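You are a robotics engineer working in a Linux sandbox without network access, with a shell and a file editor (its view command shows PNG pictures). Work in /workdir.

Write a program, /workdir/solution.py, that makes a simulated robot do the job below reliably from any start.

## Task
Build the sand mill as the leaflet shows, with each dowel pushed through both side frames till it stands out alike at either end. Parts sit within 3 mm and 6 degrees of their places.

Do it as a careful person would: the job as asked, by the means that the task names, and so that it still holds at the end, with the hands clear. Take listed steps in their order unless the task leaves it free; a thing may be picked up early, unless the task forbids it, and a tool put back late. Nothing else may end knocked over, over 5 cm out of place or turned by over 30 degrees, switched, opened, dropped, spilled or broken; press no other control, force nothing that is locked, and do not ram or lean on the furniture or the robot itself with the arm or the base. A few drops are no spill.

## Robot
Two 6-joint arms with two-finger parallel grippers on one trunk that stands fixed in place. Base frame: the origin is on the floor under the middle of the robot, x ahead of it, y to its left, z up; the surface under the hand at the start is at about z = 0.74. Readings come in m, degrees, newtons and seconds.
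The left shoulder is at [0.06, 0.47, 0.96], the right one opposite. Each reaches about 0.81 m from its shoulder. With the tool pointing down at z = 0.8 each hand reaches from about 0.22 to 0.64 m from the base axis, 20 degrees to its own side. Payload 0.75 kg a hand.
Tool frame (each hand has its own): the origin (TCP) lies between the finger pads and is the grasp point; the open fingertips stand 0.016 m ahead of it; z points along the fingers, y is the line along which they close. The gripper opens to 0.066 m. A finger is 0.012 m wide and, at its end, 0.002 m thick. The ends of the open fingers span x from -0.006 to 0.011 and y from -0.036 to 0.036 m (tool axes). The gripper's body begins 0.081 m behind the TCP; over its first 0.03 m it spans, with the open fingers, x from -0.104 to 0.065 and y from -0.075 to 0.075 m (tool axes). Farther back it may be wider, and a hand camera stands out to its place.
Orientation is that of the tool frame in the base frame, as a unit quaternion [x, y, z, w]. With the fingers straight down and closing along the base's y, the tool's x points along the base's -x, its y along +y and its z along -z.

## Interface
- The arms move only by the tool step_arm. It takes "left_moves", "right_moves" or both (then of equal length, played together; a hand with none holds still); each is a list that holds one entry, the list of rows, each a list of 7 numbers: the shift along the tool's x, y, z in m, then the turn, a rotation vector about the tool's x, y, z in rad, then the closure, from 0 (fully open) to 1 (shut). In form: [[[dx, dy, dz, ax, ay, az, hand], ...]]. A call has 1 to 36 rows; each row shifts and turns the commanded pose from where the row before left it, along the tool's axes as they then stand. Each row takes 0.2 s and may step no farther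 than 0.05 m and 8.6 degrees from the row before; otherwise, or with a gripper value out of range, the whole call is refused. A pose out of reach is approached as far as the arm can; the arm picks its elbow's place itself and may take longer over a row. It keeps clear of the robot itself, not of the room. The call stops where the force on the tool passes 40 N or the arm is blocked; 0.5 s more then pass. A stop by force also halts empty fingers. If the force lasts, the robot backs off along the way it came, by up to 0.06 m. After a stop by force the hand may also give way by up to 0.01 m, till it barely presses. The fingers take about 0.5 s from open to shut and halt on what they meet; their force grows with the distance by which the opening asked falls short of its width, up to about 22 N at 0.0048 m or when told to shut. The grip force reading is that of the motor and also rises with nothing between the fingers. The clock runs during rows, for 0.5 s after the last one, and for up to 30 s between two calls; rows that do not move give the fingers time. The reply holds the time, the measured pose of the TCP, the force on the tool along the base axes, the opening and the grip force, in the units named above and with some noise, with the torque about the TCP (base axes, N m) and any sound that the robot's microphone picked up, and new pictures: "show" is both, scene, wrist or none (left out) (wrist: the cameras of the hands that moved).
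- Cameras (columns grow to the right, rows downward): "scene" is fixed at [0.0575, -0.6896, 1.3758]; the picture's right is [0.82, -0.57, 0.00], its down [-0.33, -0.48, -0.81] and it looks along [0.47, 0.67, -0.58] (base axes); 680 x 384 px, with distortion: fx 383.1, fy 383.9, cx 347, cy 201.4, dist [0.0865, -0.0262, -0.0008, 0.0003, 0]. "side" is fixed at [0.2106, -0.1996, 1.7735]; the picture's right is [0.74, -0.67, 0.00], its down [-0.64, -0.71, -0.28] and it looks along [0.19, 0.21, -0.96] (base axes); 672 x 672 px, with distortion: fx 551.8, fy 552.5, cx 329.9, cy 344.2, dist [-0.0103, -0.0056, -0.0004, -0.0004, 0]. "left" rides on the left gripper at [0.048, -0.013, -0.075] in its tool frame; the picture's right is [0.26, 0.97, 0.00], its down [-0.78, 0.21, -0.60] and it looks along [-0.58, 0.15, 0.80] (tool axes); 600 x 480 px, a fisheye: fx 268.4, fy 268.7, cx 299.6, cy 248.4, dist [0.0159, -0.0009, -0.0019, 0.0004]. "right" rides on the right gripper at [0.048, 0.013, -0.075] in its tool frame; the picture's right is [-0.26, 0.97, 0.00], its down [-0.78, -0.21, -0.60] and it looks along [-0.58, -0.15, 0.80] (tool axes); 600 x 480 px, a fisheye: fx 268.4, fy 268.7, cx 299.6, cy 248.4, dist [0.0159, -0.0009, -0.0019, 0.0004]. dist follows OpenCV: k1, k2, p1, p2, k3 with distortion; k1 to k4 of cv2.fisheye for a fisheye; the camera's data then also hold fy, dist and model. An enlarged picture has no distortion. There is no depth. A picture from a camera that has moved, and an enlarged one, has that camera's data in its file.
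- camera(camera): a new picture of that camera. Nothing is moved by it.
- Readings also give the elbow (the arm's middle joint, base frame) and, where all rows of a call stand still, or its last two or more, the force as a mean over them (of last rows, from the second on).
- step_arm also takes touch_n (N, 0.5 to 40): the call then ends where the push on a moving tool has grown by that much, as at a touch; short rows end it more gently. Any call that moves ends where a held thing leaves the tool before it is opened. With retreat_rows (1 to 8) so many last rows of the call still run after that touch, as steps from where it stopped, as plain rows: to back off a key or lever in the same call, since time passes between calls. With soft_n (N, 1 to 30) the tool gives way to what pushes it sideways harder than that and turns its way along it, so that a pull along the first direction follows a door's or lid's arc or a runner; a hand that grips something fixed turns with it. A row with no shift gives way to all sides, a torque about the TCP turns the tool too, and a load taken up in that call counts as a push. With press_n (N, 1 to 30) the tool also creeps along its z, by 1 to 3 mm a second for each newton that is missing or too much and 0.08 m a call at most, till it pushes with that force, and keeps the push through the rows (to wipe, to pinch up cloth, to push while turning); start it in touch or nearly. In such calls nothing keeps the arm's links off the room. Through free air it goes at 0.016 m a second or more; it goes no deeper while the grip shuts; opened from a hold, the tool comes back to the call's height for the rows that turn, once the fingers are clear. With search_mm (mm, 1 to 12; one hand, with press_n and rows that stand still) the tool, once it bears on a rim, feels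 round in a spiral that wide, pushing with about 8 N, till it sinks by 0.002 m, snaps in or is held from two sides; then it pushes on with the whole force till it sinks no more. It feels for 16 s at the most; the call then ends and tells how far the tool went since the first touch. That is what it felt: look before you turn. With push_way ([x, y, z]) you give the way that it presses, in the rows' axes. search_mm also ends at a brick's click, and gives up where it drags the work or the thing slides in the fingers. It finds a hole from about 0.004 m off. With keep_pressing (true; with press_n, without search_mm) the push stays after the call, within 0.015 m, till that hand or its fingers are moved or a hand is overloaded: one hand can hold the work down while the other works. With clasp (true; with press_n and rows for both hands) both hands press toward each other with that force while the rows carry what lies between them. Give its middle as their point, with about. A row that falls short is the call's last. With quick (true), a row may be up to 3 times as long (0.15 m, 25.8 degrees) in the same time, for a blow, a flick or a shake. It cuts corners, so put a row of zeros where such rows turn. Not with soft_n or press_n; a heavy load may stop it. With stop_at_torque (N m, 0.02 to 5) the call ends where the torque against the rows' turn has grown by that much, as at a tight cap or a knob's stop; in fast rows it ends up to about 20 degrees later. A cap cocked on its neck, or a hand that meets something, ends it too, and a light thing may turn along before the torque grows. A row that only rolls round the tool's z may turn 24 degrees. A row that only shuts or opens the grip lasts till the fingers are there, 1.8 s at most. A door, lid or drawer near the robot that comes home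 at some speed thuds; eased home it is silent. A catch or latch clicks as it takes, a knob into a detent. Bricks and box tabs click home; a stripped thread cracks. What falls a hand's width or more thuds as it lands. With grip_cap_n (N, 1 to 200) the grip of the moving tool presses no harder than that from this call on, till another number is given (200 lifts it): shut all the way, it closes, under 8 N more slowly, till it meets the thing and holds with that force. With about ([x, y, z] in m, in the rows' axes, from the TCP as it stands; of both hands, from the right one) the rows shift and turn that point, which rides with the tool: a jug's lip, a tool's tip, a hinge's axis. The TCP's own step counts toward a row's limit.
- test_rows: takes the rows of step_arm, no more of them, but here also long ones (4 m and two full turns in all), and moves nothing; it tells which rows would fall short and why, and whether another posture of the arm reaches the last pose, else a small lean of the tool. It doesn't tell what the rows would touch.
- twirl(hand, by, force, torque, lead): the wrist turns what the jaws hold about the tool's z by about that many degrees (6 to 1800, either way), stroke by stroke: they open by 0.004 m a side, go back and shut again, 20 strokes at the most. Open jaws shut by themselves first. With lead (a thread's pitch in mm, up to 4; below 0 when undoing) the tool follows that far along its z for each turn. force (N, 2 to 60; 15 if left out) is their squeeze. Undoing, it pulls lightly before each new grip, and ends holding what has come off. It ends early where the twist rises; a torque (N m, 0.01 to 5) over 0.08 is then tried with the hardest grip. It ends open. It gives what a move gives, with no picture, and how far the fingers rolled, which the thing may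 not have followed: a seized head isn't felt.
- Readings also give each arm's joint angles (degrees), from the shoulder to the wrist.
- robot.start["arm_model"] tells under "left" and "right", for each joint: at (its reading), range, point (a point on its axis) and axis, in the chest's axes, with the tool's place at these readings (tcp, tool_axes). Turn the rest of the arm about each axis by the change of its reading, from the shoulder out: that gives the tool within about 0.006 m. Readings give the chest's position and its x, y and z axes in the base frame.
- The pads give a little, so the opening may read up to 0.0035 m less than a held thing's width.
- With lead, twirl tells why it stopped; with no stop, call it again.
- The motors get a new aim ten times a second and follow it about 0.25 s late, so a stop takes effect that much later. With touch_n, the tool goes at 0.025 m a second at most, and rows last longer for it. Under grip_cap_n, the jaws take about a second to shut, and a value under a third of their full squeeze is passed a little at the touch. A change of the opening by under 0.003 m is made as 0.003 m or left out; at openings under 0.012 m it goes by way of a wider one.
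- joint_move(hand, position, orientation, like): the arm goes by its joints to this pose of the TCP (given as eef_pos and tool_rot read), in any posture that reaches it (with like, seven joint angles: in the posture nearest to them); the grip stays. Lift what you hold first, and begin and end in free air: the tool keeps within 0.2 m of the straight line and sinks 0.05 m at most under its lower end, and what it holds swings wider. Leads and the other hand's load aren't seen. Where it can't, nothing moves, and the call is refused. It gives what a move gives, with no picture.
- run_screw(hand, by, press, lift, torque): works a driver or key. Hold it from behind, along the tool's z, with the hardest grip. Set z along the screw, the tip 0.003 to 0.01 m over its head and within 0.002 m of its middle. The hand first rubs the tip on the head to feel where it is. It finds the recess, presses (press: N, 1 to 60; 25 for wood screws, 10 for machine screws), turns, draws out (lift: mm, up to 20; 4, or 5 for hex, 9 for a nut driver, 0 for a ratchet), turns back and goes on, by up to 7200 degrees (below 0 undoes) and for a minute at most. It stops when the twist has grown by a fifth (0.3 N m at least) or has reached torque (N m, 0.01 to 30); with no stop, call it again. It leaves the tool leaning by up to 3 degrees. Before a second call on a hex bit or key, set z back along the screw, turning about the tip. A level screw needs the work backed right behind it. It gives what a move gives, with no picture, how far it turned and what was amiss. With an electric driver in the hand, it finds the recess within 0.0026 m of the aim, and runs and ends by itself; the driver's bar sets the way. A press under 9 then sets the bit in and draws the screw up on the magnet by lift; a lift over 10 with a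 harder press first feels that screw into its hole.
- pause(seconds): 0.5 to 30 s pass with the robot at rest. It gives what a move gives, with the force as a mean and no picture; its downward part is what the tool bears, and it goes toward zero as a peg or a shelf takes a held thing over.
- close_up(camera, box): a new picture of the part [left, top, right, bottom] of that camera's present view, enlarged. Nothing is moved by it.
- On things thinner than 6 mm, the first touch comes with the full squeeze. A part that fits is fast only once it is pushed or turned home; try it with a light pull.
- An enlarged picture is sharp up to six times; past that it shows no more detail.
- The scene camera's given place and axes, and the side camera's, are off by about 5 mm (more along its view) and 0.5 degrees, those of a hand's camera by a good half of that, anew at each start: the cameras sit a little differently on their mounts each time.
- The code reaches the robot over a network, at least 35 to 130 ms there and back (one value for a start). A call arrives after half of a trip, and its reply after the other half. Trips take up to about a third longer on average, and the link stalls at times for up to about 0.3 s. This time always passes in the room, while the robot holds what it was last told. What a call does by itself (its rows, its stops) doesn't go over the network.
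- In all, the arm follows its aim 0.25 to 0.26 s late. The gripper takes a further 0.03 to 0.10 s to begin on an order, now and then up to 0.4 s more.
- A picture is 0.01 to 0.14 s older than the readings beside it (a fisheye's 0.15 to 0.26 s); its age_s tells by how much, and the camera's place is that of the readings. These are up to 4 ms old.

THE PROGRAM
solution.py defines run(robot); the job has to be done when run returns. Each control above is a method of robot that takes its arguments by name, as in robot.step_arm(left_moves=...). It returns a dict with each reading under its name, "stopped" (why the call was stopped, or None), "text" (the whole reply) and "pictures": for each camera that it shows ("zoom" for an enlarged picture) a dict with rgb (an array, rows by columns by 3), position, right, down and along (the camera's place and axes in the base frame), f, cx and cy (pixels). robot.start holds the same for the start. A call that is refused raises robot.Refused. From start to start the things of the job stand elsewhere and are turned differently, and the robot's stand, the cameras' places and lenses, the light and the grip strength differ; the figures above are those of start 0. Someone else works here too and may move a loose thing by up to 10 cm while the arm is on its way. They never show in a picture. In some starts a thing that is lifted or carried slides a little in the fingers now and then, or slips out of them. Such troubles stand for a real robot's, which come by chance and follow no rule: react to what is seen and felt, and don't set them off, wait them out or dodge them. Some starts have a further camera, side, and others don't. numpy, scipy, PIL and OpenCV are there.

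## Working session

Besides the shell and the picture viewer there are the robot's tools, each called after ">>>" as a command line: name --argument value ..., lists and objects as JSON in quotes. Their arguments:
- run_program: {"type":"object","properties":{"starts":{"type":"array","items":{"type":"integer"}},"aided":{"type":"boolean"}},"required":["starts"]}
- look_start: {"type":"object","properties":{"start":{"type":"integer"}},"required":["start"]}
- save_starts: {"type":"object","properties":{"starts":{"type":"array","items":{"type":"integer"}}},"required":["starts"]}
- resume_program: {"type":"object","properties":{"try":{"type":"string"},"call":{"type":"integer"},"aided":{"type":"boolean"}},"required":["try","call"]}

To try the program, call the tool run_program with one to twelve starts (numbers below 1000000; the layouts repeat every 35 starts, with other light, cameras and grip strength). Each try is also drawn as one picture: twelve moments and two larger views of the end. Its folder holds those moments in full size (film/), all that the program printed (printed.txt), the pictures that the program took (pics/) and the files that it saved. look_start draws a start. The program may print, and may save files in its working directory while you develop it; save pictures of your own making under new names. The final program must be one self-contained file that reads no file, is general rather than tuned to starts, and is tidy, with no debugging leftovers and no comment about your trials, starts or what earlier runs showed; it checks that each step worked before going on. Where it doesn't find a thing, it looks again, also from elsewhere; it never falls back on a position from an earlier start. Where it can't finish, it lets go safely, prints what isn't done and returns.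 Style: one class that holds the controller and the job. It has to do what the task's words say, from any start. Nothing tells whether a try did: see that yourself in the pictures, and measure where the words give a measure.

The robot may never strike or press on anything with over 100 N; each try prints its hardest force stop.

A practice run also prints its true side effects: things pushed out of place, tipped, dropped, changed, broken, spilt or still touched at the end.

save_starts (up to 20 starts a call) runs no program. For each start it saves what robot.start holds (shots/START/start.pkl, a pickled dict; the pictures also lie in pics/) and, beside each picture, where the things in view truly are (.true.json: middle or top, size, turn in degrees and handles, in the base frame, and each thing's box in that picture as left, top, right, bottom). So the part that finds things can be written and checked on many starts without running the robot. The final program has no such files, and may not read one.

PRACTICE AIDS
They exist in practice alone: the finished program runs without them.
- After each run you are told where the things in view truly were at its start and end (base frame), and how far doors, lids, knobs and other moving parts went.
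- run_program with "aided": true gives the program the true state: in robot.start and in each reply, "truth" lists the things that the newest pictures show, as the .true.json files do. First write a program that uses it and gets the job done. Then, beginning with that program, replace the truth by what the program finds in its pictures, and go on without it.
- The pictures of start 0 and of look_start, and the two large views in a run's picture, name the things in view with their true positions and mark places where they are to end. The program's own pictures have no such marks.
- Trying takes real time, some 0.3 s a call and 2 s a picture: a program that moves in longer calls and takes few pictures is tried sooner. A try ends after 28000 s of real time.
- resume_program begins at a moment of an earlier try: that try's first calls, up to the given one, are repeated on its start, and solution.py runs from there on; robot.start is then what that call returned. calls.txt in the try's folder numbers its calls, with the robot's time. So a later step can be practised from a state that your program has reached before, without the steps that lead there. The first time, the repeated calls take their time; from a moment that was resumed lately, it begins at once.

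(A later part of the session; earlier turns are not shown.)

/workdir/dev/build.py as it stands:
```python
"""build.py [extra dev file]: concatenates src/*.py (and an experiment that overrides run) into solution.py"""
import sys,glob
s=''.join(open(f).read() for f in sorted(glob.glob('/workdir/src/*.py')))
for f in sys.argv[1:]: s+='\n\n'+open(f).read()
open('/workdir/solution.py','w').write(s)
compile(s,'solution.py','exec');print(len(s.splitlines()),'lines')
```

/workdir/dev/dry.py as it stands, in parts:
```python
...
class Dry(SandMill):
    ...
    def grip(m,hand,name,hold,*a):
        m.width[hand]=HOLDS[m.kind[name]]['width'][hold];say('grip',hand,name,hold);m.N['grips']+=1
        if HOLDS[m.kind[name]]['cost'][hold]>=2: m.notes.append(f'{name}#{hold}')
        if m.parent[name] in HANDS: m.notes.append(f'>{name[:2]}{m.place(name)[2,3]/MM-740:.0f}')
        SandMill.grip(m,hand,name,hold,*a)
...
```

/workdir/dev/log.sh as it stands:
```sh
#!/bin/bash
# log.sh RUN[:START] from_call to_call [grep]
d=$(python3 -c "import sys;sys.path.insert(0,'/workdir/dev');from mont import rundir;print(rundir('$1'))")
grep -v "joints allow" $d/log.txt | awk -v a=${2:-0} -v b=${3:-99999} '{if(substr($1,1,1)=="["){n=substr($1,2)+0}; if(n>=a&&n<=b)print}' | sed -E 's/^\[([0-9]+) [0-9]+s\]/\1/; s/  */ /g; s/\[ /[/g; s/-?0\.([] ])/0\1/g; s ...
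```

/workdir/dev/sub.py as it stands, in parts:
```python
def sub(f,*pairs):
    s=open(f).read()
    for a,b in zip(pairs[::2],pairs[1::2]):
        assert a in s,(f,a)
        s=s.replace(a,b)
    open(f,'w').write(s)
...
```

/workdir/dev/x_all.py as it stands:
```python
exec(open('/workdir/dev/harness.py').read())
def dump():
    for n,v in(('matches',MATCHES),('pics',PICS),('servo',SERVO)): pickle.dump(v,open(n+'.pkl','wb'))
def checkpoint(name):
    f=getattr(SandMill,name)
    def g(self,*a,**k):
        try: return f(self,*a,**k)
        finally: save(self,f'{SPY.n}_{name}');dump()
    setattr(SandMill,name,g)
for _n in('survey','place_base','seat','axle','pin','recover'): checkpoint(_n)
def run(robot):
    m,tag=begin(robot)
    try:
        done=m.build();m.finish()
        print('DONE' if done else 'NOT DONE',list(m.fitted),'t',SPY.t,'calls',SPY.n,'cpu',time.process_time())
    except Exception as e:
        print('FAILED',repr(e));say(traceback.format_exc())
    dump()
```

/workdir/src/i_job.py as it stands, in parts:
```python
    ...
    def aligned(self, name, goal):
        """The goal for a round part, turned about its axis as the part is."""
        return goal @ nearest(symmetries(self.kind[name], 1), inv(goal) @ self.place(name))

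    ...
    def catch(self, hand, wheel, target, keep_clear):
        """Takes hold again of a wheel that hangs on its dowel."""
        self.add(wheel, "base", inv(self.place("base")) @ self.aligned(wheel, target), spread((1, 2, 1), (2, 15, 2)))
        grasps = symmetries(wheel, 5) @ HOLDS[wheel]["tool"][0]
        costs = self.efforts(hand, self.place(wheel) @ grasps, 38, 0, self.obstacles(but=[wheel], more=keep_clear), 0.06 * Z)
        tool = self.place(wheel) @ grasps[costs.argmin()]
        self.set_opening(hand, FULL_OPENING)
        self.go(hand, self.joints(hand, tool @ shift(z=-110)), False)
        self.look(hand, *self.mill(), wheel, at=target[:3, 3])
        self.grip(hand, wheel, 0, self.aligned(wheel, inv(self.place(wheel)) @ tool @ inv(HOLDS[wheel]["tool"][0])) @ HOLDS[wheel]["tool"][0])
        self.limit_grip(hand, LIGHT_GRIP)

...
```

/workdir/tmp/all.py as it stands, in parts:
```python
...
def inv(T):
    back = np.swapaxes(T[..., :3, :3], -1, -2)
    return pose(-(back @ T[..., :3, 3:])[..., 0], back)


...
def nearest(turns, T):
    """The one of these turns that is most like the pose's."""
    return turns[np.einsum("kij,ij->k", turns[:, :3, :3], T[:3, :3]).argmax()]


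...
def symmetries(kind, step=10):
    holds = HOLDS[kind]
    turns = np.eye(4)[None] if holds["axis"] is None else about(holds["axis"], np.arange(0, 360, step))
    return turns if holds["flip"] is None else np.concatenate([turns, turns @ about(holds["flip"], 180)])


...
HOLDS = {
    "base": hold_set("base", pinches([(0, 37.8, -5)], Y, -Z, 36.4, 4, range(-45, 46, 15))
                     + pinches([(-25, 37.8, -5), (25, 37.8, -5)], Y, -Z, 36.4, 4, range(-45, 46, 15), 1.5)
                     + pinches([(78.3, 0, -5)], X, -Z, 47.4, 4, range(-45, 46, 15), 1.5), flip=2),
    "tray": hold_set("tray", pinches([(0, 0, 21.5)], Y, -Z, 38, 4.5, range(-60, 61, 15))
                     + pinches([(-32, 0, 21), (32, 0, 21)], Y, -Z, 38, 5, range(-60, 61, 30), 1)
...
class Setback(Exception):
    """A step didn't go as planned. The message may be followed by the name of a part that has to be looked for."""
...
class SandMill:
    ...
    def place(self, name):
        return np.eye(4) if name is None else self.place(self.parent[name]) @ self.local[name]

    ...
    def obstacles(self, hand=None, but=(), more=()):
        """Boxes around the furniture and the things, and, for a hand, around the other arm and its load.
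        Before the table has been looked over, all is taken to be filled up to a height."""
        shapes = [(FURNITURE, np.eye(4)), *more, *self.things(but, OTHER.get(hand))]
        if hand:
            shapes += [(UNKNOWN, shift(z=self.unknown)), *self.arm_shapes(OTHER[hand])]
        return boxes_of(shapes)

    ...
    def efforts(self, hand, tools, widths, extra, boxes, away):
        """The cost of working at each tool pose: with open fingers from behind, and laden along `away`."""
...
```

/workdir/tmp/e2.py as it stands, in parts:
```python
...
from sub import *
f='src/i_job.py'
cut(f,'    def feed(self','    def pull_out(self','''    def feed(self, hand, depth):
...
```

```bash
cd /workdir && cat src/e_core.py src/d_holds.py
```

```text
# ---------------------------------------------------------------- the controller and the job

MODEL_ERROR = spread(0.15, 0.12)
CLEARANCE, LIFT = 22 * MM, 30 * MM
EVIDENCE = 0.6
LIGHT_GRIP = 4


class Setback(Exception):
    """A step didn't go as planned. The message may be followed by the name of a part that has to be looked for."""


class Failure(Exception):
    """The job can't be finished."""


class SandMill:
    def __init__(self, robot):
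        self.robot = robot
        self.dice = np.random.default_rng(0)
        self.parent, self.local, self.block, self.kind = {}, {}, {}, {}
        self.cover = np.zeros((0, 0))
        self.q, self.opening, self.offsets = {}, {}, {}
        self.aim, self.closure, self.resting, self.firm = {}, {}, {}, set()
        self.shoulder, self.table_tone, self.lens = {}, {}, {}
        self.hold, self.gripped, self.grip_cap = {}, {}, dict.fromkeys(HANDS, 200)
        self.lost = set()
        self.frames, self.dowels, self.fitted = [], [], {}
        self.site, self.holder, self.first_side, self.reserved = None, None, 1, []
        self.table, self.unknown = ConvexHull(GROUND.reshape(-1, 3)[:, :2]).equations, 190
        start = robot.start
        for hand in HANDS:
            picture = start["pictures"][hand]
            axes = Rotation.from_matrix(np.array([picture[k] for k in ("right", "down", "along")]).T).as_matrix()
            shoulder = np.add(start["chest position"], start["arm_model"][hand]["point"][1])
            self.shoulder[hand], self.offsets[hand], self.lens[hand] = shoulder, np.zeros(6), picture
            self.add(hand + " stand", None, pose(shoulder), spread(4, 0.4))
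            self.add(hand + " arm", hand + " stand", np.eye(4), np.diag(([0.5, 0.5, 0.5, 2, 1.5, 2] * np.array(DEG)) ** 2))
            self.add(hand, hand + " arm", np.eye(4), spread(0.35, 0.1))
            self.q[hand] = self.posture(start, hand)
            mount = inv(pose(shoulder) @ forward(self.q[hand])) @ pose(picture["position"], axes)
            self.add(hand + " camera", hand, mount, spread((2.5, 2.5, 3.5), 0.35))
            self.aim[hand], self.closure[hand], self.resting[hand] = None, 0.0, self.q[hand]
        self.take(start)

    # ------------------------------------------------------------ what is known
    # Stands, arms, hands, cameras and parts form a tree of poses. Each has six numbers in the filter:
    # a small motion in its own axes or, for an arm, the errors of its six joints.

    def add(self, name, parent, T, doubt, kind=None):
        if name not in self.block:
            self.block[name] = slice(len(self.cover), len(self.cover) + 6)
            self.cover = np.pad(self.cover, (0, 6))
        block = self.block[name]
        self.cover[block], self.cover[:, block] = 0, 0
        self.cover[block, block] = doubt
        self.parent[name], self.local[name] = parent, T
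        if kind:
            self.kind[name] = kind

    def place(self, name):
        return np.eye(4) if name is None else self.place(self.parent[name]) @ self.local[name]

    def rates(self, name, seen_from=None):
        """How the pose of one thing, seen from another, changes with the numbers in the filter."""
        if name is None:
            return np.zeros((6, len(self.cover)))
        rates = adjoint(inv(self.local[name])) @ self.rates(self.parent[name])
        rates[:, self.block[name]] = jacobian(self.q[name[:-4]]) if name.endswith(" arm") else np.eye(6)
        if seen_from:
            rates -= adjoint(inv(self.place(name)) @ self.place(seen_from)) @ self.rates(seen_from)
        return rates

    def doubt(self, name, seen_from=None):
        rates = self.rates(name, seen_from)
        return rates @ self.cover @ rates.T

    def loosen(self, name, doubt):
        self.cover[self.block[name], self.block[name]] += doubt

    def learn(self, rates, matrix, vector):
        """Takes in a measurement, given as an information matrix and vector."""
        across = self.cover @ rates.T
        gain = across @ np.linalg.inv(np.eye(len(rates)) + matrix @ rates @ across)
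        self.cover = self.cover - gain @ matrix @ across.T
        self.cover = (self.cover + self.cover.T) / 2
        change = gain @ vector
        for name, block in self.block.items():
            if name.endswith(" arm"):
                self.offsets[name[:-4]] += change[block]
                self.local[name] = forward(self.q[name[:-4]] + self.offsets[name[:-4]])
            else:
                self.local[name] = self.local[name] @ exp(change[block])

    def assume(self, rates, changes, deviation):
        """Takes in something that has to be so: numbers that have these rates are to change by that much."""
        self.learn(rates, np.eye(len(rates)) / deviation ** 2, np.asarray(changes) / deviation ** 2)

    def attach(self, name, parent):
        """From now on the part moves with that parent."""
        change = np.eye(len(self.cover))
        change[self.block[name]] = self.rates(name, parent)
        self.local[name], self.parent[name] = inv(self.place(parent)) @ self.place(name), parent
        self.cover = change @ self.cover @ change.T

    def turn_round(self, name):
        """Names the axes of a part that is the same both ways round the other way."""
        change = np.eye(len(self.cover))
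        change[self.block[name], self.block[name]] = adjoint(about(2, 180))
        self.local[name], self.cover = self.local[name] @ about(2, 180), change @ self.cover @ change.T

    def held(self, hand):
        return next((name for name in self.kind if self.parent[name] == hand), None)

    def carried_by(self, name, carrier):
        return name is not None and (name == carrier or self.carried_by(self.parent[name], carrier))

    def posture(self, reply, hand):
        """The joint angles, made finer with the reading of the tool's pose."""
        q = np.delete(reply[hand + "_joint angles"], 2) * JOINT_SIGNS[hand] * DEG
        read = pose(reply[hand + "_eef_pos"] - self.shoulder[hand],
                    Rotation.from_quat(reply[hand + "_tool_rot"]).as_matrix())
        rates = jacobian(q)
        weighted = rates.T @ np.linalg.inv(spread(0.1, 0.04))
        return q + np.linalg.solve(weighted @ rates + np.eye(6) / (0.035 * DEG) ** 2,
                                   weighted @ log(inv(forward(q)) @ read))

    def take(self, reply):
        """Takes in the readings. What is left of an arm's error fades as the arm moves on."""
        self.reply = reply
        for hand in HANDS:
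            q, block = self.posture(reply, hand), self.block[hand]
            keep = np.exp(-np.abs(q - self.q[hand]).sum() / 0.8)
            self.cover[block] *= keep
            self.cover[:, block] *= keep
            self.loosen(hand, (1 - keep ** 2) * spread(0.35, 0.1) + spread(0.05, 0.015))
            self.local[hand] = exp(keep * log(self.local[hand]))
            self.local[hand + " arm"] = forward(q + self.offsets[hand])
            self.q[hand], self.opening[hand] = q, reply[hand + "_opening"] / MM

    def joints(self, hand, T):
        """The joint readings at which the tool truly has that pose."""
        return backward(inv(self.place(hand + " stand")) @ T @ inv(self.local[hand])) - self.offsets[hand]

    def tool(self, hand, q):
        return self.place(hand + " stand") @ forward(q + self.offsets[hand]) @ self.local[hand]

    # ------------------------------------------------------------ moving the arms

    def anchor(self, hand):
        """Sets the commanded pose anew where it isn't known, at the place where the arm is."""
        aim = aims_for(self.q[hand], 0)
        self.take(self.robot.joint_move(hand=hand, position=(aim[:3, 3] + self.shoulder[hand]).tolist(),
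                                        orientation=Rotation.from_matrix(aim[:3, :3]).as_quat().tolist()))
        self.aim[hand], self.resting[hand] = aim, self.q[hand]

    def send(self, aims, **options):
        """Plays poses for one or both hands. An arm that has none is asked to stay where it is;
        if it creeps away from there, its commanded pose must lie farther that way."""
        count = max(len(poses) for poses in aims.values())
        moves, self.firm = {}, self.firm - {*aims}
        for hand in (hand for hand in HANDS if hand not in self.firm):
            if hand not in aims and self.resting[hand] is not None:
                creep = log(inv(forward(self.resting[hand])) @ forward(self.q[hand]))
                if options or self.aim[hand] is None or norm(creep[:3]) < 0.7 * MM:
                    continue
                self.aim[hand] = self.aim[hand] @ exp(creep * 1.5 * MM / norm(creep[:3]))
                say('   creep',hand,creep[:3]/MM)
            if self.aim[hand] is None:
                self.anchor(hand)
            poses = aims[hand] if hand in aims else aims_for(self.q[hand][None], 0)
            poses = np.concatenate([self.aim[hand][None], poses, np.repeat(poses[-1:], count - len(poses), 0)])
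            moves[hand + "_moves"] = [np.c_[log(inv(poses[:-1]) @ poses[1:]), [self.closure[hand]] * count].tolist()]
            self.aim[hand], self.resting[hand] = poses[-1], None if hand in aims else self.q[hand]
        self.take(self.robot.step_arm(**moves, **options))
        if self.reply["stopped"]:
            self.aim, self.resting, self.firm = dict.fromkeys(HANDS), dict(self.q), set()
            raise Setback(f"the arm {self.reply['stopped']}")

    def follow(self, hand, path, speed=1.0, free=True, retry=True):
        """Runs from the present posture along a path of postures, starting and ending softly.
        Where the tool comes to rest in free air tells how far off the commanded pose is."""
        path = np.vstack([self.q[hand], path])
        lengths = pace(path, speed)
        if lengths[-1] > 30:
            path = resample(path, lengths, np.linspace(0, lengths[-1], 81))
            self.follow(hand, path[1:41], speed, free)
            return self.follow(hand, path[41:], speed, free)
        ramp = 1 + int(np.ceil(min(2.5, np.sqrt(lengths[-1]))))
        rate = np.convolve(np.ones(int(np.ceil(lengths[-1] + 1e-6))), np.ones(ramp))
        rows = resample(path, lengths, np.r_[0, np.cumsum(rate)] / rate.sum() * lengths[-1])
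        way = np.clip(np.diff(rows, axis=0) * (rate.sum() / rate)[:, None] / (0.08 * DEG), -1, 1)
        self.send({hand: aims_for(rows[1:], way)[[*range(len(way)), -1]]})
        miss = log(inv(forward(path[-1])) @ forward(self.q[hand]))
        if free and (norm(miss[:3]) > 8 * MM or norm(miss[3:]) > 3 * DEG):
            self.aim[hand] = None
            say('   short',hand,miss[:3]/MM,self.q[hand]/DEG)
            if not retry or norm(miss[:3]) > 25 * MM:
                raise Setback(f"the {hand} arm fell short")
            return self.follow(hand, path[-1:], 0.3, retry=False)
        if free:
            limit = np.repeat([2 * MM, 0.4 * DEG], 3)
            self.aim[hand] = self.aim[hand] @ exp((0.3 if lengths[-1] > 3 else 0.12) * np.clip(miss, -limit, limit))

    def line(self, hand, T, speed=1.0, free=True):
        path = self.joints(hand, straight(self.place(hand), T, 12))
        if not np.isfinite(path).all() or np.abs(np.diff(path, axis=0)).max() > 25 * DEG:
            raise Setback("a straight move leads out of reach")
        self.follow(hand, path[1:], speed, free)

    def trim(self, hand, T, mm=1.2, speed=0.3):
        """A short move through free air, repeated while the tool comes to rest farther off than that."""
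        for _ in range(4):
            if norm((self.place(hand) - T)[:3, 3]) > mm * MM or norm(log(inv(T) @ self.place(hand))[3:]) > mm * DEG:
                self.line(hand, T, speed)

    def set_opening(self, hand, opening, rows=2):
        """Stands still with the fingers that many millimetres apart (None: as they are)."""
        if opening is not None:
            self.closure[hand] = float(np.clip(1 - opening / FULL_OPENING, 0, 1))
        self.send({hand: np.repeat(aims_for(self.q[hand][None], 0), rows, 0)})
        self.resting[hand] = self.q[hand]

    def stand_firm(self, hand, T):
        """Leaves a hand commanded to that pose, so that it resists a push instead of settling where it is pushed to."""
        self.send({hand: aims_for(self.joints(hand, T)[None], 0)})
        self.firm.add(hand)

    def play(self, hand, tools):
        """Runs a hand through a few poses that lie close together, one a row."""
        q = np.vstack([self.q[hand], self.joints(hand, tools)])
        if not np.abs(np.diff(q, axis=0)).max() < 6 * DEG:
            raise Setback("a small move leads out of reach")
        self.send({hand: aims_for(q[1:], np.clip(np.diff(q, axis=0) / (0.05 * DEG), -1, 1))[[*range(len(tools)), -1]]})

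    def limit_grip(self, hand, newtons):
        """Held lightly, a part can turn between the pads and follow the hole that it is pushed into."""
        if self.grip_cap[hand] == newtons:
            return
        if self.resting[OTHER[hand]] is None and OTHER[hand] not in self.firm:
            self.set_opening(OTHER[hand], None, 1)
        self.send({hand: np.repeat(aims_for(self.q[hand][None], 0), 2, 0)}, grip_cap_n=newtons)
        self.resting[hand], self.grip_cap[hand] = self.q[hand], newtons

    def press(self, hand, force):
        """Leans on what the tool touches with that force (base axes), and eases off again."""
        q = self.q[hand]
        lean = COMPLIANCE * (jacobian(q)[:3].T @ (force @ self.place(hand)[:3, :3]))
        share = np.array([0.2, 0.4, 0.6, 0.8, 1, 1, 1])[:, None]
        self.send({hand: aims_for(q + share * lean, np.clip(lean / (0.3 * DEG), -1, 1))})
        self.set_opening(hand, None)


# ---------------------------------------------------------------- ways to hold the parts

SLACK = 14


def pinches(points, closing, way, width, bite, tilts, cost=0.0, rolls=(0, 180)):
    """Holds that close along an axis on one of these points. The fingers come along the given way, or
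    tilted about that axis, and their tips reach past the point by the bite."""
    axes = pose(turn=np.column_stack([np.cross(closing, way), closing, way]))
    pad = np.array([3.5, 0, 16 - bite])
    return [(shift(*point) @ axes @ about(1, tilt) @ about(2, roll) @ shift(*-pad), width, pad * MM, cost)
            for point in points for tilt in tilts for roll in rolls]


def hold_set(kind, holds, axis=None, flip=None):
    """Keeps the holds in which the hand is clear of the part. A round part has an axis; flip is an axis
    about which half a turn leaves the part as it was."""
    own = boxes_of([(SHAPES[kind], np.eye(4))])
    kept = []
    for hold in holds:
        balls = hand_balls("left", min(hold[1] + SLACK, FULL_OPENING))
        if (box_gaps(apply(hold[0], balls[:, :3]), own) - balls[:, 3]).min() > 1.5 * MM:
            kept.append(hold)
    return dict(zip(("tool", "width", "pad", "cost"), map(np.array, zip(*kept))), axis=axis, flip=flip)


def symmetries(kind, step=10):
    holds = HOLDS[kind]
    turns = np.eye(4)[None] if holds["axis"] is None else about(holds["axis"], np.arange(0, 360, step))
    return turns if holds["flip"] is None else np.concatenate([turns, turns @ about(holds["flip"], 180)])


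def wheel_holds(kind):
    return hold_set(kind, pinches([(0, 0, 22)], Y, -Z, 38, 6, [0], rolls=[0])
                    + pinches([(0, -16, 0)], X, Y, 56, 8, (0, 20, 40), 1), axis=1, flip=2)


def cup_holds(kind, height, bite):
    return hold_set(kind, pinches([(0, 0, height)], X, -Z, 54, bite, range(0, 181, 15)), axis=2)


# The dowel's first hold is the one that it is pushed in with: at its very end, the camera facing its tip.
HOLDS = {
    "base": hold_set("base", pinches([(0, 37.8, -5)], Y, -Z, 36.4, 4, range(-45, 46, 15))
                     + pinches([(-25, 37.8, -5), (25, 37.8, -5)], Y, -Z, 36.4, 4, range(-45, 46, 15), 1.5)
                     + pinches([(78.3, 0, -5)], X, -Z, 47.4, 4, range(-45, 46, 15), 1.5), flip=2),
    "tray": hold_set("tray", pinches([(0, 0, 21.5)], Y, -Z, 38, 4.5, range(-60, 61, 15))
                     + pinches([(-32, 0, 21), (32, 0, 21)], Y, -Z, 38, 5, range(-60, 61, 30), 1)
                     + pinches([(52.7, 0, 23)], X, -Z, 2.6, 5, range(-45, 46, 15), 2)
                     + pinches([(-32, 0, 8), (32, 0, 8)], Y, Z, 38, 5, (-30, 0, 30), 1)
                     + pinches([(-32, 16, 13.5), (32, 16, 13.5)], Z, -Y, 27, 5, (-30, 0, 30), 1), flip=2),
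    "frame": hold_set("frame", pinches([(-10, 0, 90)], Y, -Z, 6, 8, range(-30, 46, 15))
                      + pinches([(-42, 0, 92), (10, 0, 52)], Y, -Z, 6, 8, range(-30, 46, 15), 1)
                      + pinches([(-74, 0, 120), (74, 0, 120), (-74, 0, 60), (74, 0, 60)], Y, -Z, 6, 8, range(-90, 91, 45), 2)
                      + [hold for way in (Y, -Y) for hold in pinches([(5, 0, 51.5)], Z, way, 31, 1.5, (-20, 0, 20), 5)
                         + pinches([(74, 0, 90)], X, way, 32, 1.5, (-20, 0, 20), 6)]),
    "deck": hold_set("deck", pinches([(0, 0, 3)], Y, -Z, 54, 6, range(-45, 46, 15))
                     + pinches([(-25, 0, 3), (25, 0, 3)], Y, -Z, 54, 6, range(-45, 46, 15), 1)
                     + pinches([(-14, 22, 3), (-14, -22, 3)], Y, -Z, 10.5, 4, (-20, 0, 20), 2)
                     + [hold for way in (Z, -Z) for hold in
                        pinches([(-28, 0, 3), (0, 0, 3), (28, 0, 3)], Y, way, 54, 1.5, (0,), 4)]),
    "dowel": hold_set("dowel", pinches([(0, -40.5, 0)], X, -Z, 10, 6.5, [57], rolls=[0])
                      + pinches([(0, 12, 0)], X, -Z, 10, 5, range(-30, 31, 15), 0.3)
                      + pinches([(0, 40, 0)], X, -Z, 10, 5, range(-30, 31, 15), 0.6)
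                      + pinches([(0, 25, 0)], X, -Z, 10, 3, range(-30, 31, 15), 1), axis=1, flip=2),
    "yellow": wheel_holds("yellow"), "red": wheel_holds("red"),
    "hopper": cup_holds("hopper", 36, 6), "sieve": cup_holds("sieve", 14, 4)}
# The poses of the tool whose shut fingertips touch the middle of a dowel's end.
FINGERTIPS = shift(y=-48) @ pose(turn=HOLDS["dowel"]["tool"][0, :3, :3]) @ about(1, [0, -20, -10, 10]) @ shift(-8, 0, -16)
# A dowel is gripped till it is about so many millimetres short of its place.
SHORT = 10
PUSHING = shift(y=-SHORT) @ HOLDS["dowel"]["tool"][0]
# A wheel waits for its dowel so many millimetres off the middle, its hub close behind the nearer frame.
HUB_REACH = 1.5
# How a frame moves as it leans by one degree in its slots.
LEANING = adjoint(shift(z=-6)) @ np.r_[0, 0, 0, X * DEG]


def straddles(xs, middle, height, opening):
    """Braces from above with open fingers: the tool's pose on the base, for a push along its y; the opening; a cost."""
    return [(shift(x, middle, height) @ about(1, tilt) @ about(0, 180) @ about(2, roll) @ shift(-3.5, 0, -16), opening, 0)
            for x in xs for tilt in range(-30, 31, 15) for roll in (0, 180)]


def props():
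    """Braces with shut fingertips against the posts of the far frame."""
    tools = pointing(*np.array(np.meshgrid((-130, -110, -90, -70, -50), (60, 80), (0, 90, 180, 270))).reshape(3, -1))
    foremost = apply(tools, block(-5.5, 5.5, -2, 2, 0, 0))[..., 1].min(1)
    return [(shift(x, 28 - y, 116) @ tool @ shift(-3.5, 0, -16), 0, 2) for x in (-74, 74) for tool, y in zip(tools, foremost)]


# Bare frames are held by two tabs, each with one finger; once the deck joins them, one touch holds both.
BRACES = {decked: [np.array(column) for column in zip(*braces)] for decked, braces in (
    (False, straddles((-74, 74), 6, 157, 45.6)), (True, straddles((-35, 0, 35), -5.3, 139, FULL_OPENING) + props()))}
```

```bash
cd /workdir && export OMP_NUM_THREADS=1 OPENBLAS_NUM_THREADS=1 && cat dev/sub.py && python3 - <<'E'
import sys;sys.path.insert(0,'dev')
from sub import *
sub('src/i_job.py','''        grasps = symmetries(wheel, 5) @ HOLDS[wheel]["tool"][0]
        costs = self.efforts(hand, self.place(wheel) @ grasps, 38, 0, self.obstacles(but=[wheel], more=keep_clear), 0.06 * Z)
        tool = self.place(wheel) @ grasps[costs.argmin()]
''','''        grasps = symmetries(wheel, 5) @ HOLDS[wheel]["tool"][0]
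        costs = self.efforts(hand, self.place(wheel) @ grasps, 38, 0, self.obstacles(but=[wheel], more=keep_clear), 0.06 * Z)
        if np.isinf(costs.min()):
            raise Setback(f"the {wheel} wheel is hard to get at")
        tool = self.place(wheel) @ grasps[costs.argmin()]
''','''        self.grip(hand, wheel, 0, self.aligned(wheel, inv(self.place(wheel)) @ tool @ inv(HOLDS[wheel]["tool"][0])) @ HOLDS[wheel]["tool"][0])
''','''        self.grip(hand, wheel, 0, nearest(grasps, inv(self.place(wheel)) @ tool))
''')
E
python3 dev/build.py dev/x_all.py && cat dev/dry.py | head -120
```

```text
def sub(f,*pairs):
    s=open(f).read()
    for a,b in zip(pairs[::2],pairs[1::2]):
        assert a in s,(f,a)
        s=s.replace(a,b)
    open(f,'w').write(s)
def cut(f,a,b,new):
    s=open(f).read();i=s.index(a);j=s.index(b,i) if b else len(s)
    open(f,'w').write(s[:i]+new+s[j:])
2779 lines
"""dry.py LAYOUT.. : the whole job with perfect arms and eyes; env DROP=p drops loads at random"""
import os,sys,traceback,collections
LINES=[]
def say(*a): LINES.append(' '.join(map(str,a)))
exec(open('/workdir/dev/lib.py').read())
np.set_printoptions(precision=1,suppress=True)
def status(m): pass
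DROP=float(os.environ.get('DROP',0))
class Robot(FakeRobot):
    class Refused(Exception): pass
    def pause(s,seconds): return None
class Dry(SandMill):
    def init(m,s):
        m.N=collections.Counter();m.rng=np.random.default_rng(s);m.notes=[];m.width={};n={};m.truth={}
        P=true_parts(layout_things(s%35));kinds=[k for k,_ in P]
        if 'rack' not in kinds:
            F=[T for k,T in P if k=='frame'];P.append(('rack',pose(np.r_[(F[0]+F[1])[:2,3]/2,.74],F[0][:3,:3])))
        if 'prop' not in kinds: P.append(('prop',dict(P)['deck']@shift(z=-12)))
        for kind,T in P:
            n[kind]=n.get(kind,0)+1
            if kind=='red': kind=WHEELS[(n[kind]+s)%2]
            m.add(kind+(f' {n[kind]}' if kind in NAMES else ''),None,T,spread(.5,.5),kind)
        pts=np.vstack([apply(m.place(k),SHAPES[m.kind[k]]['points']) for k in m.kind])
        x0=min(.25,pts[:,0].min()-.015);y0=min(-.58,pts[:,1].min()-.03);y1=max(.58,pts[:,1].max()+.03)
        m.table=ConvexHull([(x,y) for x in(x0,.95) for y in(y0,y1)]).equations;m.unknown=0
        m.add('leaflet',None,shift(pts[:,0].max()/MM+30,m.rng.uniform(-100,100),750),spread(1,1),'leaflet')
        m.reply={h+k:0 for h in HANDS for k in('_ft_force',)}
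        for h in HANDS: m.put(h,PARKED[h])
    def put(m,h,q): m.q[h]=q;m.local[h+' arm']=forward(q)
    def take(m,reply):
        if not hasattr(m,'N'): SandMill.take(m,reply)
    def tick(m,t):
        m.N['t']+=t
        for h in HANDS:
            if m.held(h): m.N['laden']+=t
    def follow(m,hand,path,speed=1.,free=True):
        path=np.vstack([m.q[hand],path]);t=pace(path,speed)[-1]*.2+1.4;m.tick(t);name=m.held(hand)
        if name:
            m.N['risk']+=m.load_risk(hand,path).mean()*t
            c=apply(m.tool(hand,path)@m.local[name],SHAPES[m.kind[name]]['points'].mean(0))
            if not within(m.table,c,0).all(): m.notes.append('off:'+name)
            if t>1.9 and m.rng.random()<DROP and m.N['drops']<5 and 'travel' in [f.name for f in traceback.extract_stack()]:
                k=m.rng.integers(len(path));m.put(hand,path[k]);m.drop(hand,name,c[k])
        m.put(hand,path[-1])
    def drop(m,hand,name,c):
        kind=m.kind[name];ways=RESTING[kind][kind in('frame','deck','dowel'):];ways=ways[:1 if kind=='base' else None]
        i=m.rng.integers(len(ways));m.N['drops']+=1;m.notes.append(f'DROP {name}/{i}')
        for k in range(500):
            T=pose(np.r_[c[:2]+m.rng.normal(0,.02+k*.001,2),TABLE_TOP])@about(2,m.rng.uniform(0,360))@ways[i][0];P=apply(T,SHAPES[kind]['points'])
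            if box_gaps(P,boxes_of(m.things([name]))).min()>.004 and within(m.table,P,.01).all(): break
        m.truth[name]=T;say('dropped at',name,mmdeg(T),T[2,:3]);m.opening[hand]=0;raise Setback('the arm stopped: left')
    def find(m,name):
        m.tick(20);m.local[name]=m.truth.pop(name,m.local[name])
    def play(m,h,T): m.put(h,m.joints(h,T[-1]))
    def set_opening(m,hand,opening,rows=2):
        m.tick(.7+.2*rows)
        if opening is not None:
            m.closure[hand]=float(np.clip(1-opening/66,0,1));m.opening[hand]=max(min(opening,66),m.width.get(hand,0)-1 if sys._getframe(1).f_code.co_name=='grip' else 0)
    def grip(m,hand,name,hold,*a):
        m.width[hand]=HOLDS[m.kind[name]]['width'][hold];say('grip',hand,name,hold);m.N['grips']+=1
        if HOLDS[m.kind[name]]['cost'][hold]>=2: m.notes.append(f'{name}#{hold}')
        if m.parent[name] in HANDS: m.notes.append(f'>{name[:2]}{m.place(name)[2,3]/MM-740:.0f}')
        SandMill.grip(m,hand,name,hold,*a)
    def put_aside(m,name,taker=None): m.notes.append('aside:'+name);SandMill.put_aside(m,name,taker)
    def move(m,name,*a):
        if name=='base': m.notes.append('BASE')
        SandMill.move(m,name,*a);m.local[name][2,3]+=.001
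    def limit_grip(m,*a): pass
    def stand_firm(m,*a): pass
    def press(m,*a): pass
    def look(m,hand,*names,**k): m.tick(.3);return [True]*len(names)
    def vagueness(m,name): return 0
    def jostled(m,*a): pass
    def loosen(m,*a): pass
    def learn(m,*a): pass
    def let_go(m,hand,parent,*a,**k):
        name=m.held(hand);SandMill.let_go(m,hand,parent,*a,**k)
        if parent and m.kind[name] not in('dowel',*WHEELS):
            off=log(m.local[name]);m.local[name]=exp(off)
def one(s):
    LINES.clear();t=time.process_time();m=Dry(Robot(pickle.load(open(f'/workdir/shots/{s%35}/start.pkl','rb'))));m.init(s)
    g=globals();g['print']=lambda *a:m.notes.append('!!'+' '.join(map(str,a))[9:]+f'@{len(m.fitted)}')
    try: done=m.build();m.finish()
    except Exception as e: done=traceback.format_exc()[-500:]
    del g['print'];open(f'/workdir/tmp/dry_{s}.txt','w').write('\n'.join(LINES))
    notes=[n.replace('the ','') for k,n in enumerate(m.notes) if not k or (n!=m.notes[k-1] and (n[0]!='!' or n not in m.notes[:k]))][:22]
    return f"{s} {'ok' if done is True else done} {m.holder and m.holder[0]} {mmdeg(m.place('base'))[[0,1,5]].round().astype(int)} t{m.N['t']:.0f} laden{m.N['laden']:.0f} risk{m.N['risk']:.0f} cpu{time.process_time()-t:.0f} "+' '.join(notes)
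if __name__=='__main__':
    from multiprocessing import Pool
    S=[int(a) for a in sys.argv[1:]] or range(35)
    with Pool(2) as p:
        for r in p.imap(one,S): print(r,flush=True)
```

```bash
cd /workdir && cat src/f_sight.py src/f_sight2.py
```

```text
    # ------------------------------------------------------------ looking

    def arm_shapes(self, hand):
        """The fingers, the palm and the links of an arm, each with its pose."""
        stand = self.place(hand + " stand")
        turns, elbow = chain(self.q[hand] + self.offsets[hand])[:2]
        return hand_shapes(hand, self.place(hand), self.opening[hand]) + [
            (LINK, stand @ pose(elbow, turns[2])), (LINK, stand @ pose(turn=turns[1]))]

    def screens(self, hand, camera, but=()):
        """All that may hide something from a hand's camera at that pose."""
        back, own = inv(camera), self.local[hand + " camera"]
        bodies = [(FINGERS[s]["solids"], inv(own) @ shift(y=s * self.opening[hand] / 2), 2 * MM) for s in (1, -1)]
        bodies += [(form["solids"], back @ T, 2 * MM) for form, T in self.arm_shapes(OTHER[hand])]
        return bodies + [(SHAPES[kind]["solids"], back @ self.place(name), 0.3 * MM)
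                         for name, kind in self.kind.items() if name not in but]

    def develop(self, hand, picture):
        tone = tones(picture["rgb"])
        if hand not in self.table_tone:
            self.table_tone[hand] = table_tone(picture, tone, self.place(hand + " camera"))
        exposure = np.float32([0, 0, 0 if picture.get("model") == "fisheye" else 0.2])
        return dict(picture, hand=hand, tone=tone - self.table_tone[hand] + exposure)

    def slip(self, name, mm, degrees):
        """The spread of a held part's motion between the pads, in its own axes."""
        change = adjoint(inv(self.local[name]) @ shift(3.5, 0, 11))
        return change @ spread(mm * np.array([1, 0.2, 1]), degrees * np.array([0.5, 1, 0.5])) @ change.T

    def jolt(self, name):
        """The spread of a part's pose after a slip or a knock."""
        if self.parent[name] in HANDS:
            return self.slip(name, 7, 10)
        if name in self.frames and name in self.fitted:
            return 9 * np.outer(LEANING, LEANING)
        if self.parent[name] is not None:
            return spread(2, 2)
        roll = np.r_[np.cross(Y, self.place(name)[2, :3]) * 0.028, Y] * 15 * DEG * (self.kind[name] in WHEELS)
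        return self.upright(self.place(name), (6, 6, 0.3), (0.2, 0.2, 5)) + np.outer(roll, roll)

    def match(self, picture, name):
        """Measures a part in a picture just taken. True if it is there, False if not, None if out of sight."""
        camera, form = picture["hand"] + " camera", SHAPES[self.kind[name]]
        guess, doubt = inv(self.place(camera)) @ self.place(name), self.doubt(name, camera) + MODEL_ERROR
        screens = self.screens(picture["hand"], self.place(camera), but=[name])
        found = self.last_fit = refit(picture, form, guess, doubt, self.jolt(name), screens)
        if found is None:
            return None
        if found["share"] < (0.3 if np.trace(doubt[:3, :3]) < (8 * MM) ** 2 else 0.55) or found["surprise"] > 25:
            return False
        if found["jolted"]:
            self.loosen(name, self.jolt(name))
        self.absorb(name, camera, found)
        return True

    def absorb(self, name, camera, found):
        """Takes a fit into the filter, blurred by what the models may be off; a large step is taken in two."""
        sight, change = np.r_[inv(found["pose"])[:3, 3] - found["middle"], 0, 0, 0], adjoint(pose(found["middle"]))
        error = change @ (spread(0.1, 0.1) + 0.003 ** 2 * np.outer(sight, sight)) @ change.T
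        blur = np.linalg.inv(np.eye(6) + found["matrix"] @ error)
        for weight in (0.03, 1):
            step = log(inv(self.place(name)) @ self.place(camera) @ found["pose"])
            if weight == 1 or norm(step[3:]) > 1.5 * DEG:
                self.learn(self.rates(name, camera), weight * blur @ found["matrix"],
                           weight * blur @ (found["vector"] + found["matrix"] @ step))

    def look(self, hand, *names, close=False, at=None):
        """Measures parts with a hand's camera, and tells for each what match does.
        Then it looks closer at each of them, or at all around one point."""
        for arm in HANDS:
            self.loosen(arm, spread(0.1, 0.03))
        whole = self.develop(hand, self.robot.camera(camera=hand)["pictures"][hand])
        seen = [self.match(whole, name) for name in names]
        found = [name for name, there in zip(names, seen) if there]
        for name in found if close else ():
            self.look_closer(hand, apply(self.place(name), SHAPES[self.kind[name]]["points"]), [name])
        if at is not None and found:
            self.look_closer(hand, at + 0.03 * np.vstack([np.eye(3), -np.eye(3)]), found)
        return seen

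    def look_closer(self, hand, points, names):
        """Measures parts in an enlarged picture of these points, unless they are large enough as they are."""
        lens, points = self.lens[hand], apply(inv(self.place(hand + " camera")), points)
        pixels = project(lens, points[in_view(lens, points)])
        if len(pixels) < 4 or np.ptp(pixels, axis=0).max() > 260:
            return
        half = max(np.ptp(pixels, axis=0).max() / 2 + 12, 60)
        middle = np.clip((pixels.min(0) + pixels.max(0)) / 2, half, np.array(lens["rgb"].shape[1::-1]) - half - 1)
        box = [int(v) for v in (*(middle - half), *(middle + half))]
        picture = self.develop(hand, self.robot.close_up(camera=hand, box=box)["pictures"]["zoom"])
        for name in names:
            self.match(picture, name)

    def insight(self, hand, tool, name):
        """How much a picture from that pose of the tool would tell about a part."""
        camera = tool @ self.local[hand + " camera"]
        seen = marks(self.lens[hand], SHAPES[self.kind[name]], inv(camera) @ self.place(name),
                     self.screens(hand, camera, but=[name]), 200)
        if seen is None:
            return 0.0
        matrix = seen["rate"].T @ seen["rate"] / max(1, len(seen["rate"]) / 40)
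        return 0.5 * np.linalg.slogdet(np.eye(6) + spread(1, 1) @ np.linalg.solve(np.eye(6) + matrix @ MODEL_ERROR, matrix))[1]

    def viewpoints(self, hand, focus, names, keep_clear=()):
        """Postures from which a hand's camera shows these parts well, the best first; with no parts, new ones from afar."""
        ranges = ((-180, 10, -180, 180), (180, 85, 180, 280)) if names else ((-180, 0, -180, 280), (180, 50, 180, 400))
        azimuth, tilt, roll, distance = self.dice.uniform(*ranges, (1500, 4)).T
        eye = self.local[hand + " camera"][:3, 3] / MM
        tools = pose(focus) @ pointing(azimuth, tilt, roll) @ shift(0.15 * distance - eye[0], -eye[1], -distance - eye[2])
        if names:
            tools[0] = self.place(hand)
        q = self.joints(hand, tools)
        cost = strain(q) + 0.3 * np.abs(np.abs(q - self.q[hand]).max(1) - (0 if names else 1.2))
        some = np.argsort(cost)[:min(300, np.isfinite(cost).sum())]
        if len(some):
            some = some[self.gaps(hand, q[some], self.obstacles(hand, more=keep_clear)) > CLEARANCE][:40]
        gain = [sum(self.insight(hand, tools[k], name) for name in names) for k in some]
        return q[some[np.argsort(cost[some] - gain)]]

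    # ------------------------------------------------------------ searching

    def upright(self, T, mm, degrees):
        """A spread that is given in the room's axes, in those of a thing at that pose."""
        change = adjoint(pose(turn=T[:3, :3].T))
        return change @ spread(mm, degrees) @ change.T

    def snap(self, hand):
        """A picture, kept together with the readings that go with it."""
        picture = self.develop(hand, self.robot.camera(camera=hand)["pictures"][hand])
        return dict(picture, reply=self.reply, eye=self.place(hand + " camera"))

    def revisit(self, views):
        """Goes through earlier pictures, with the arms thought back to where they were."""
        present = self.reply
        for view in views:
            self.take(view["reply"])
            view["eye"] = self.place(view["hand"] + " camera")
            view["tilt"] = np.sqrt(np.trace(self.doubt(view["hand"] + " camera")[3:, 3:]) / 2) / DEG + 0.5
            yield view
        self.take(present)

    def verify(self, views, kind, poses, beside, loose):
        """Fits a part's edges near each of these poses. For the best pose: the evidence, the pose, and each view's fit."""
        def fit_in(view, T):
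            back, tilt, far = inv(view["eye"]), view["tilt"] + 2 * loose, 15 if kind == "leaflet" else 3
            screens = view["screens"] + [(form["solids"], back @ place, 0.3 * MM) for form, place in beside]
            return fit(view, SHAPES[kind], back @ T, self.upright(T, np.add((far, far, 2), 2 * tilt), (tilt, tilt, 5)), screens)

        tried = [(T, [fit_in(view, T) for view in views]) for T in poses]
        evidence = [sum(map(support, fits)) for _, fits in tried]
        return max(evidence), *tried[np.argmax(evidence)]

    def seek(self, views, kind, loose=False):
        """Searches pictures for a thing, or for a holder with its load: as it is laid out or, if loose, lying any way.
        Gives the evidence, the pose, and what verify says of each part."""
        members, best = LOADS.get(kind, [(kind, VARIANTS.get(kind, np.eye(4)[None]))]), (0, None, None)
        for rest, turn, materials in RESTING[kind][:None if loose else 1]:
            for view in self.revisit(views):
                view["screens"] = self.screens(view["hand"], view["eye"])
                alike = [(SHAPES[other]["solids"], inv(view["eye"]) @ self.place(name), 3 * MM)
                         for name, other in self.kind.items() if {*RESTING[other][0][2]} & {*materials}]
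                colour, taken = suits(view, materials) - 0.4, covered(view, view["screens"])
                view["colour"] = np.where(covered(view, alike) | off_table(view, self.table), 0,
                                          np.where(taken, colour.clip(0), colour))
                view["table"] = np.where(taken, 0, 0.4 * (suits(view, [TABLE]) - 0.6))
            shapes = [(SHAPES[part], rest @ poses[0]) for part, poses in LOADS.get(kind, ())] + [(SHAPES[kind], rest)]
            for merit, T in sightings(views, shapes, turn, self.table, self.obstacles(), self.dice):
                placed = [(form, T @ local) for form, local in shapes]
                checks = [self.verify(views, part, T @ rest @ poses, placed[:k] + placed[k + 1:], loose)
                          for k, (part, poses) in enumerate(members)]
                evidence = merit * sum(max(check[0], 0) for check in checks)
                say('   sighting',kind,'%.1f m%.2f'%(evidence,merit),mmdeg(T)[[0,1,5]],turn)
                if evidence > best[0]:
                    best = (evidence, T @ rest, checks)
        return best

    def adopt(self, views, kind, T, checks, loose=False):
        """Takes what seek has found into the filter."""
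        name, tilt = self.missing(kind)[0], 0.15 + 3 * (loose or kind in VARIANTS)
        T = T if kind in LOADS else checks[0][1]
        doubt = self.upright(T, (40, 40, 2.5 * tilt), (tilt, tilt, 20)) + spread(0, (0, 10 * (kind in WHEELS), 0))
        self.add(name, None, T, doubt, kind)
        for (part, _), (evidence, place, fits) in zip(LOADS.get(kind, [(kind, None)]), checks):
            member = name
            if kind in LOADS:
                if evidence < 1 or not self.missing(part):
                    continue
                member = self.missing(part)[0]
                self.add(member, name, inv(T) @ place, spread((0.7, 1.5, 0.5), 0.6), part)
            order = np.argsort([-support(found) for found in fits])
            for k, view in enumerate(self.revisit([views[k] for k in order])):
                if k:
                    self.match(view, member)
                else:
                    self.absorb(member, view["hand"] + " camera", fits[order[0]])
            self.attach(member, None)
            if loose:
                self.ground(member)
            say('FOUND',member,mmdeg(self.place(member)),round(evidence,1))

    def ground(self, name, height=3):
        """Takes in that a part lies on the table, if it seems to come within so many millimetres of it."""
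        points = SHAPES[self.kind[name]]["points"]
        for _ in range(3):
            heights = apply(self.place(name), points)[:, 2] - TABLE_TOP
            if heights.min() < height * MM:
                rates = adjoint(pose(-points[heights.argmin()])) @ self.rates(name)
                self.assume(self.place(name)[2:3, :3] @ rates[:3], [-heights.min()], 0.3 * MM)

    def missing(self, *kinds):
        return [name for kind in kinds for name in NAMES.get(kind, [kind]) if name not in self.kind]

    def overview(self, hand, x, y, tilt, distance):
        tool = shift(x, y * SIDE[hand], TABLE_TOP / MM) @ pointing(0, tilt, 180) @ shift(z=-distance)
        self.step_aside(OTHER[hand])
        self.go(hand, self.joints(hand, tool))

    def survey(self):
        """Looks over the table, and again from other places while something is missing.
        The base comes first: its pictures tell how the cameras really point."""
        views, loose = [], bool(self.kind)
        self.empty_hands()
        for attempt in range(3):
            for hand in HANDS:
                for x, y, tilt, distance in OVERVIEWS:
                    if attempt:
                        self.watch(hand, np.array([x * MM, y * MM * SIDE[hand], TABLE_TOP]), [])
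                    else:
                        self.overview(hand, x, y, tilt, distance)
                    views.append(self.snap(hand))
            if self.missing("base"):
                (evidence, *found), view = max(((self.seek([view], "base"), view) for view in views), key=lambda v: v[0][0])
                if evidence < EVIDENCE:
                    continue
                self.adopt([view], "base", *found)
            for view in self.revisit(sorted(views, key=lambda view: norm((view["eye"] - self.place("base"))[:3, 3]))):
                self.match(view, "base")
            bare = sum(bare_table(view, view["eye"]) for view in self.revisit(views))
            self.table = ConvexHull(GROUND[bare > 0][:, :2]).equations
            say('TABLE',GROUND[bare>0].min(0),GROUND[bare>0].max(0))
            for kind in RESTING:
                while self.missing(kind):
                    evidence, *found = self.seek(views[-16:], kind, loose)
                    if evidence < EVIDENCE:
                        break
                    self.adopt(views[-16:], kind, *found, loose)
            if not self.missing("leaflet", *HOLDS):
                break
            loose = True
        if self.missing(*HOLDS):
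            raise Failure(f"the {self.missing(*HOLDS)[0]} can't be found")
        self.unknown = 0

    def find(self, name):
        """Looks for a part that isn't where it was thought to be: around that place first, then everywhere."""
        kind, last, views = name.split()[0], self.place(name), []
        if name not in self.fitted:
            self.kind.pop(name, None)
        focus = np.r_[last[:2, 3], TABLE_TOP]
        free = sorted((hand for hand in HANDS if not self.held(hand)), key=lambda hand: -SIDE[hand] * focus[1])
        for hand in (free * 2)[:1] * 2 + free * 2:
            if not self.watch(hand, focus, []):
                continue
            views.append(self.snap(hand))
            evidence, *found = self.seek(views, kind, True) if len(views) % 2 == 0 else (0,)
            if evidence > 2 * EVIDENCE:
                self.fitted.pop(name, None)
                self.kind.pop(name, None)
                self.adopt(views, kind, *found, True)
                break
        if name not in self.kind:
            self.survey()
        if name == "base":
            self.orient_base(last)

    def orient_base(self, like):
        if (inv(like) @ self.place("base"))[0, 0] < 0:
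            self.turn_round("base")

    def review(self):
        """Sees from above whether the base and the parts that stand about are still where they were."""
        names = ["base", *self.standing()]
        seen = []
        for hand in HANDS:
            self.overview(hand, *OVERVIEWS[0])
            seen.append(self.look(hand, *names))
        for name, results in zip(names, zip(*seen)):
            if False in results and True not in results:
                self.find(name)

    def standing(self):
        return [name for name in ("tray", "hopper", "sieve", *WHEELS) if name in self.kind and self.parent[name] is None]
```

```bash
cd /workdir && export OMP_NUM_THREADS=1 OPENBLAS_NUM_THREADS=1 && timeout 500 python3 dev/dry.py 12 13 ; W=150 dev/log.sh 040:52 1 2000 'SETBACK|FOUND|^\[[0-9 s]*\] (seat|axle|pin|pick|find|survey|recover)' | cut -c1-170 | head -70
```

```text
12 ok l [ 415  135 -180] t1129 laden843 risk1130 cpu66 aside:tray aside:yellow BASE >do71 aside:red >do106 >de119 >do110 >do120 >do188
13 ok l [415 105 180] t1114 laden859 risk1238 cpu79 BASE aside:yellow >do88 aside:red >re100 >do120 >de87 >do137 >do82
20 FOUND base [441.5 24.1 758. 0 0 86.5] 6.3
20 FOUND deck [676.4 -155.1 752. -0.5 0.3 -66.8] 29.0
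20 FOUND frame 1 [566.2 358.3 758. -0.1 -0.3 -86.9] 26.2
20 FOUND frame 2 [621.3 361.2 758.1 0.3 -0.3 -87. ] 23.1
20 FOUND hopper [710.5 301.4 740 0 -0.1 0 ] 15.1
20 FOUND sieve [371.6 184.8 740.1 0 0 0 ] 4.5
20 FOUND yellow [571.5 13.7 767.2 0.5 0 107.5] 15.9
20 FOUND red [352.6 -374.4 766.9 -1. 0.6 30.5] 9.5
20 FOUND dowel 1 [365.7 -270.3 755.4 -0.5 -0.5 86.1] 6.1
20 FOUND dowel 2 [368.4 -228.3 755. -0.3 -0.2 88. ] 2.7
20 FOUND dowel 3 [370.5 -184.2 755.3 -0.9 -0.8 87.3] 7.5
20 FOUND dowel 4 [373.2 -140.2 755.1 -0.5 -0.4 87.3] 8.0
20 FOUND cradle [505.2 -216.8 740 0 0 90.2] 12.3
20 FOUND leaflet [763.4 0.2 756.6 0.2 2.2 -6.8] 13.7
20 FOUND tray [337.7 -27.2 740 -0.1 0 87.6] 10.9
72 SETBACK ("the tray isn't where it was", 'tray') ['assemble', 'g', 'g', 'seat', 'g', 'fetch', 'g', 'pick', 'g', 'grip']
80 FOUND tray [420.4 -45.5 768.5 -125.5 127.9 -3.2] 5.3
124 SETBACK ('the arm stopped in row 11 (left hand): the held thing left the tool; the commanded pose is now the measured one',) ['assemble', 'g', 'g'
132 FOUND tray [432.1 52.2 751.6 15.8 2.6 -39.6] 8.2
557 SETBACK ("the dowel 4 doesn't go through",) ['assemble', 'g', 'g', 'axle', 'g', 'push_home', 'feed']
666 SETBACK ("the dowel 4 doesn't go through",) ['g', 'g', 'recover', 'g', 'settle', 'g', 'resume', 'g', 'push_home', 'feed']
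776 SETBACK ("the dowel 4 doesn't go through",) ['g', 'g', 'recover', 'g', 'settle', 'g', 'resume', 'g', 'push_home', 'feed']
886 SETBACK ("the dowel 4 doesn't go through",) ['g', 'g', 'recover', 'g', 'settle', 'g', 'resume', 'g', 'push_home', 'feed']
1006 SETBACK ("the dowel 4 doesn't go through",) ['g', 'g', 'recover', 'g', 'settle', 'g', 'resume', 'g', 'push_home', 'feed']
1107 SETBACK ("the dowel 4 doesn't go through",) ['g', 'g', 'recover', 'g', 'settle', 'g', 'resume', 'g', 'push_home', 'feed']
1213 SETBACK ("the dowel 4 doesn't go through",) ['g', 'g', 'recover', 'g', 'settle', 'g', 'resume', 'g', 'push_home', 'feed']
1318 SETBACK ("the dowel 4 doesn't go through",) ['g', 'g', 'recover', 'g', 'settle', 'g', 'resume', 'g', 'push_home', 'feed']
```

```bash
cd /workdir && ls tmp/watch 2>/dev/null; du -sh runs; df -h /workdir | tail -1
```

```text
4.0G	runs
/dev/vda        252G  5.7G   76G   7% /
```

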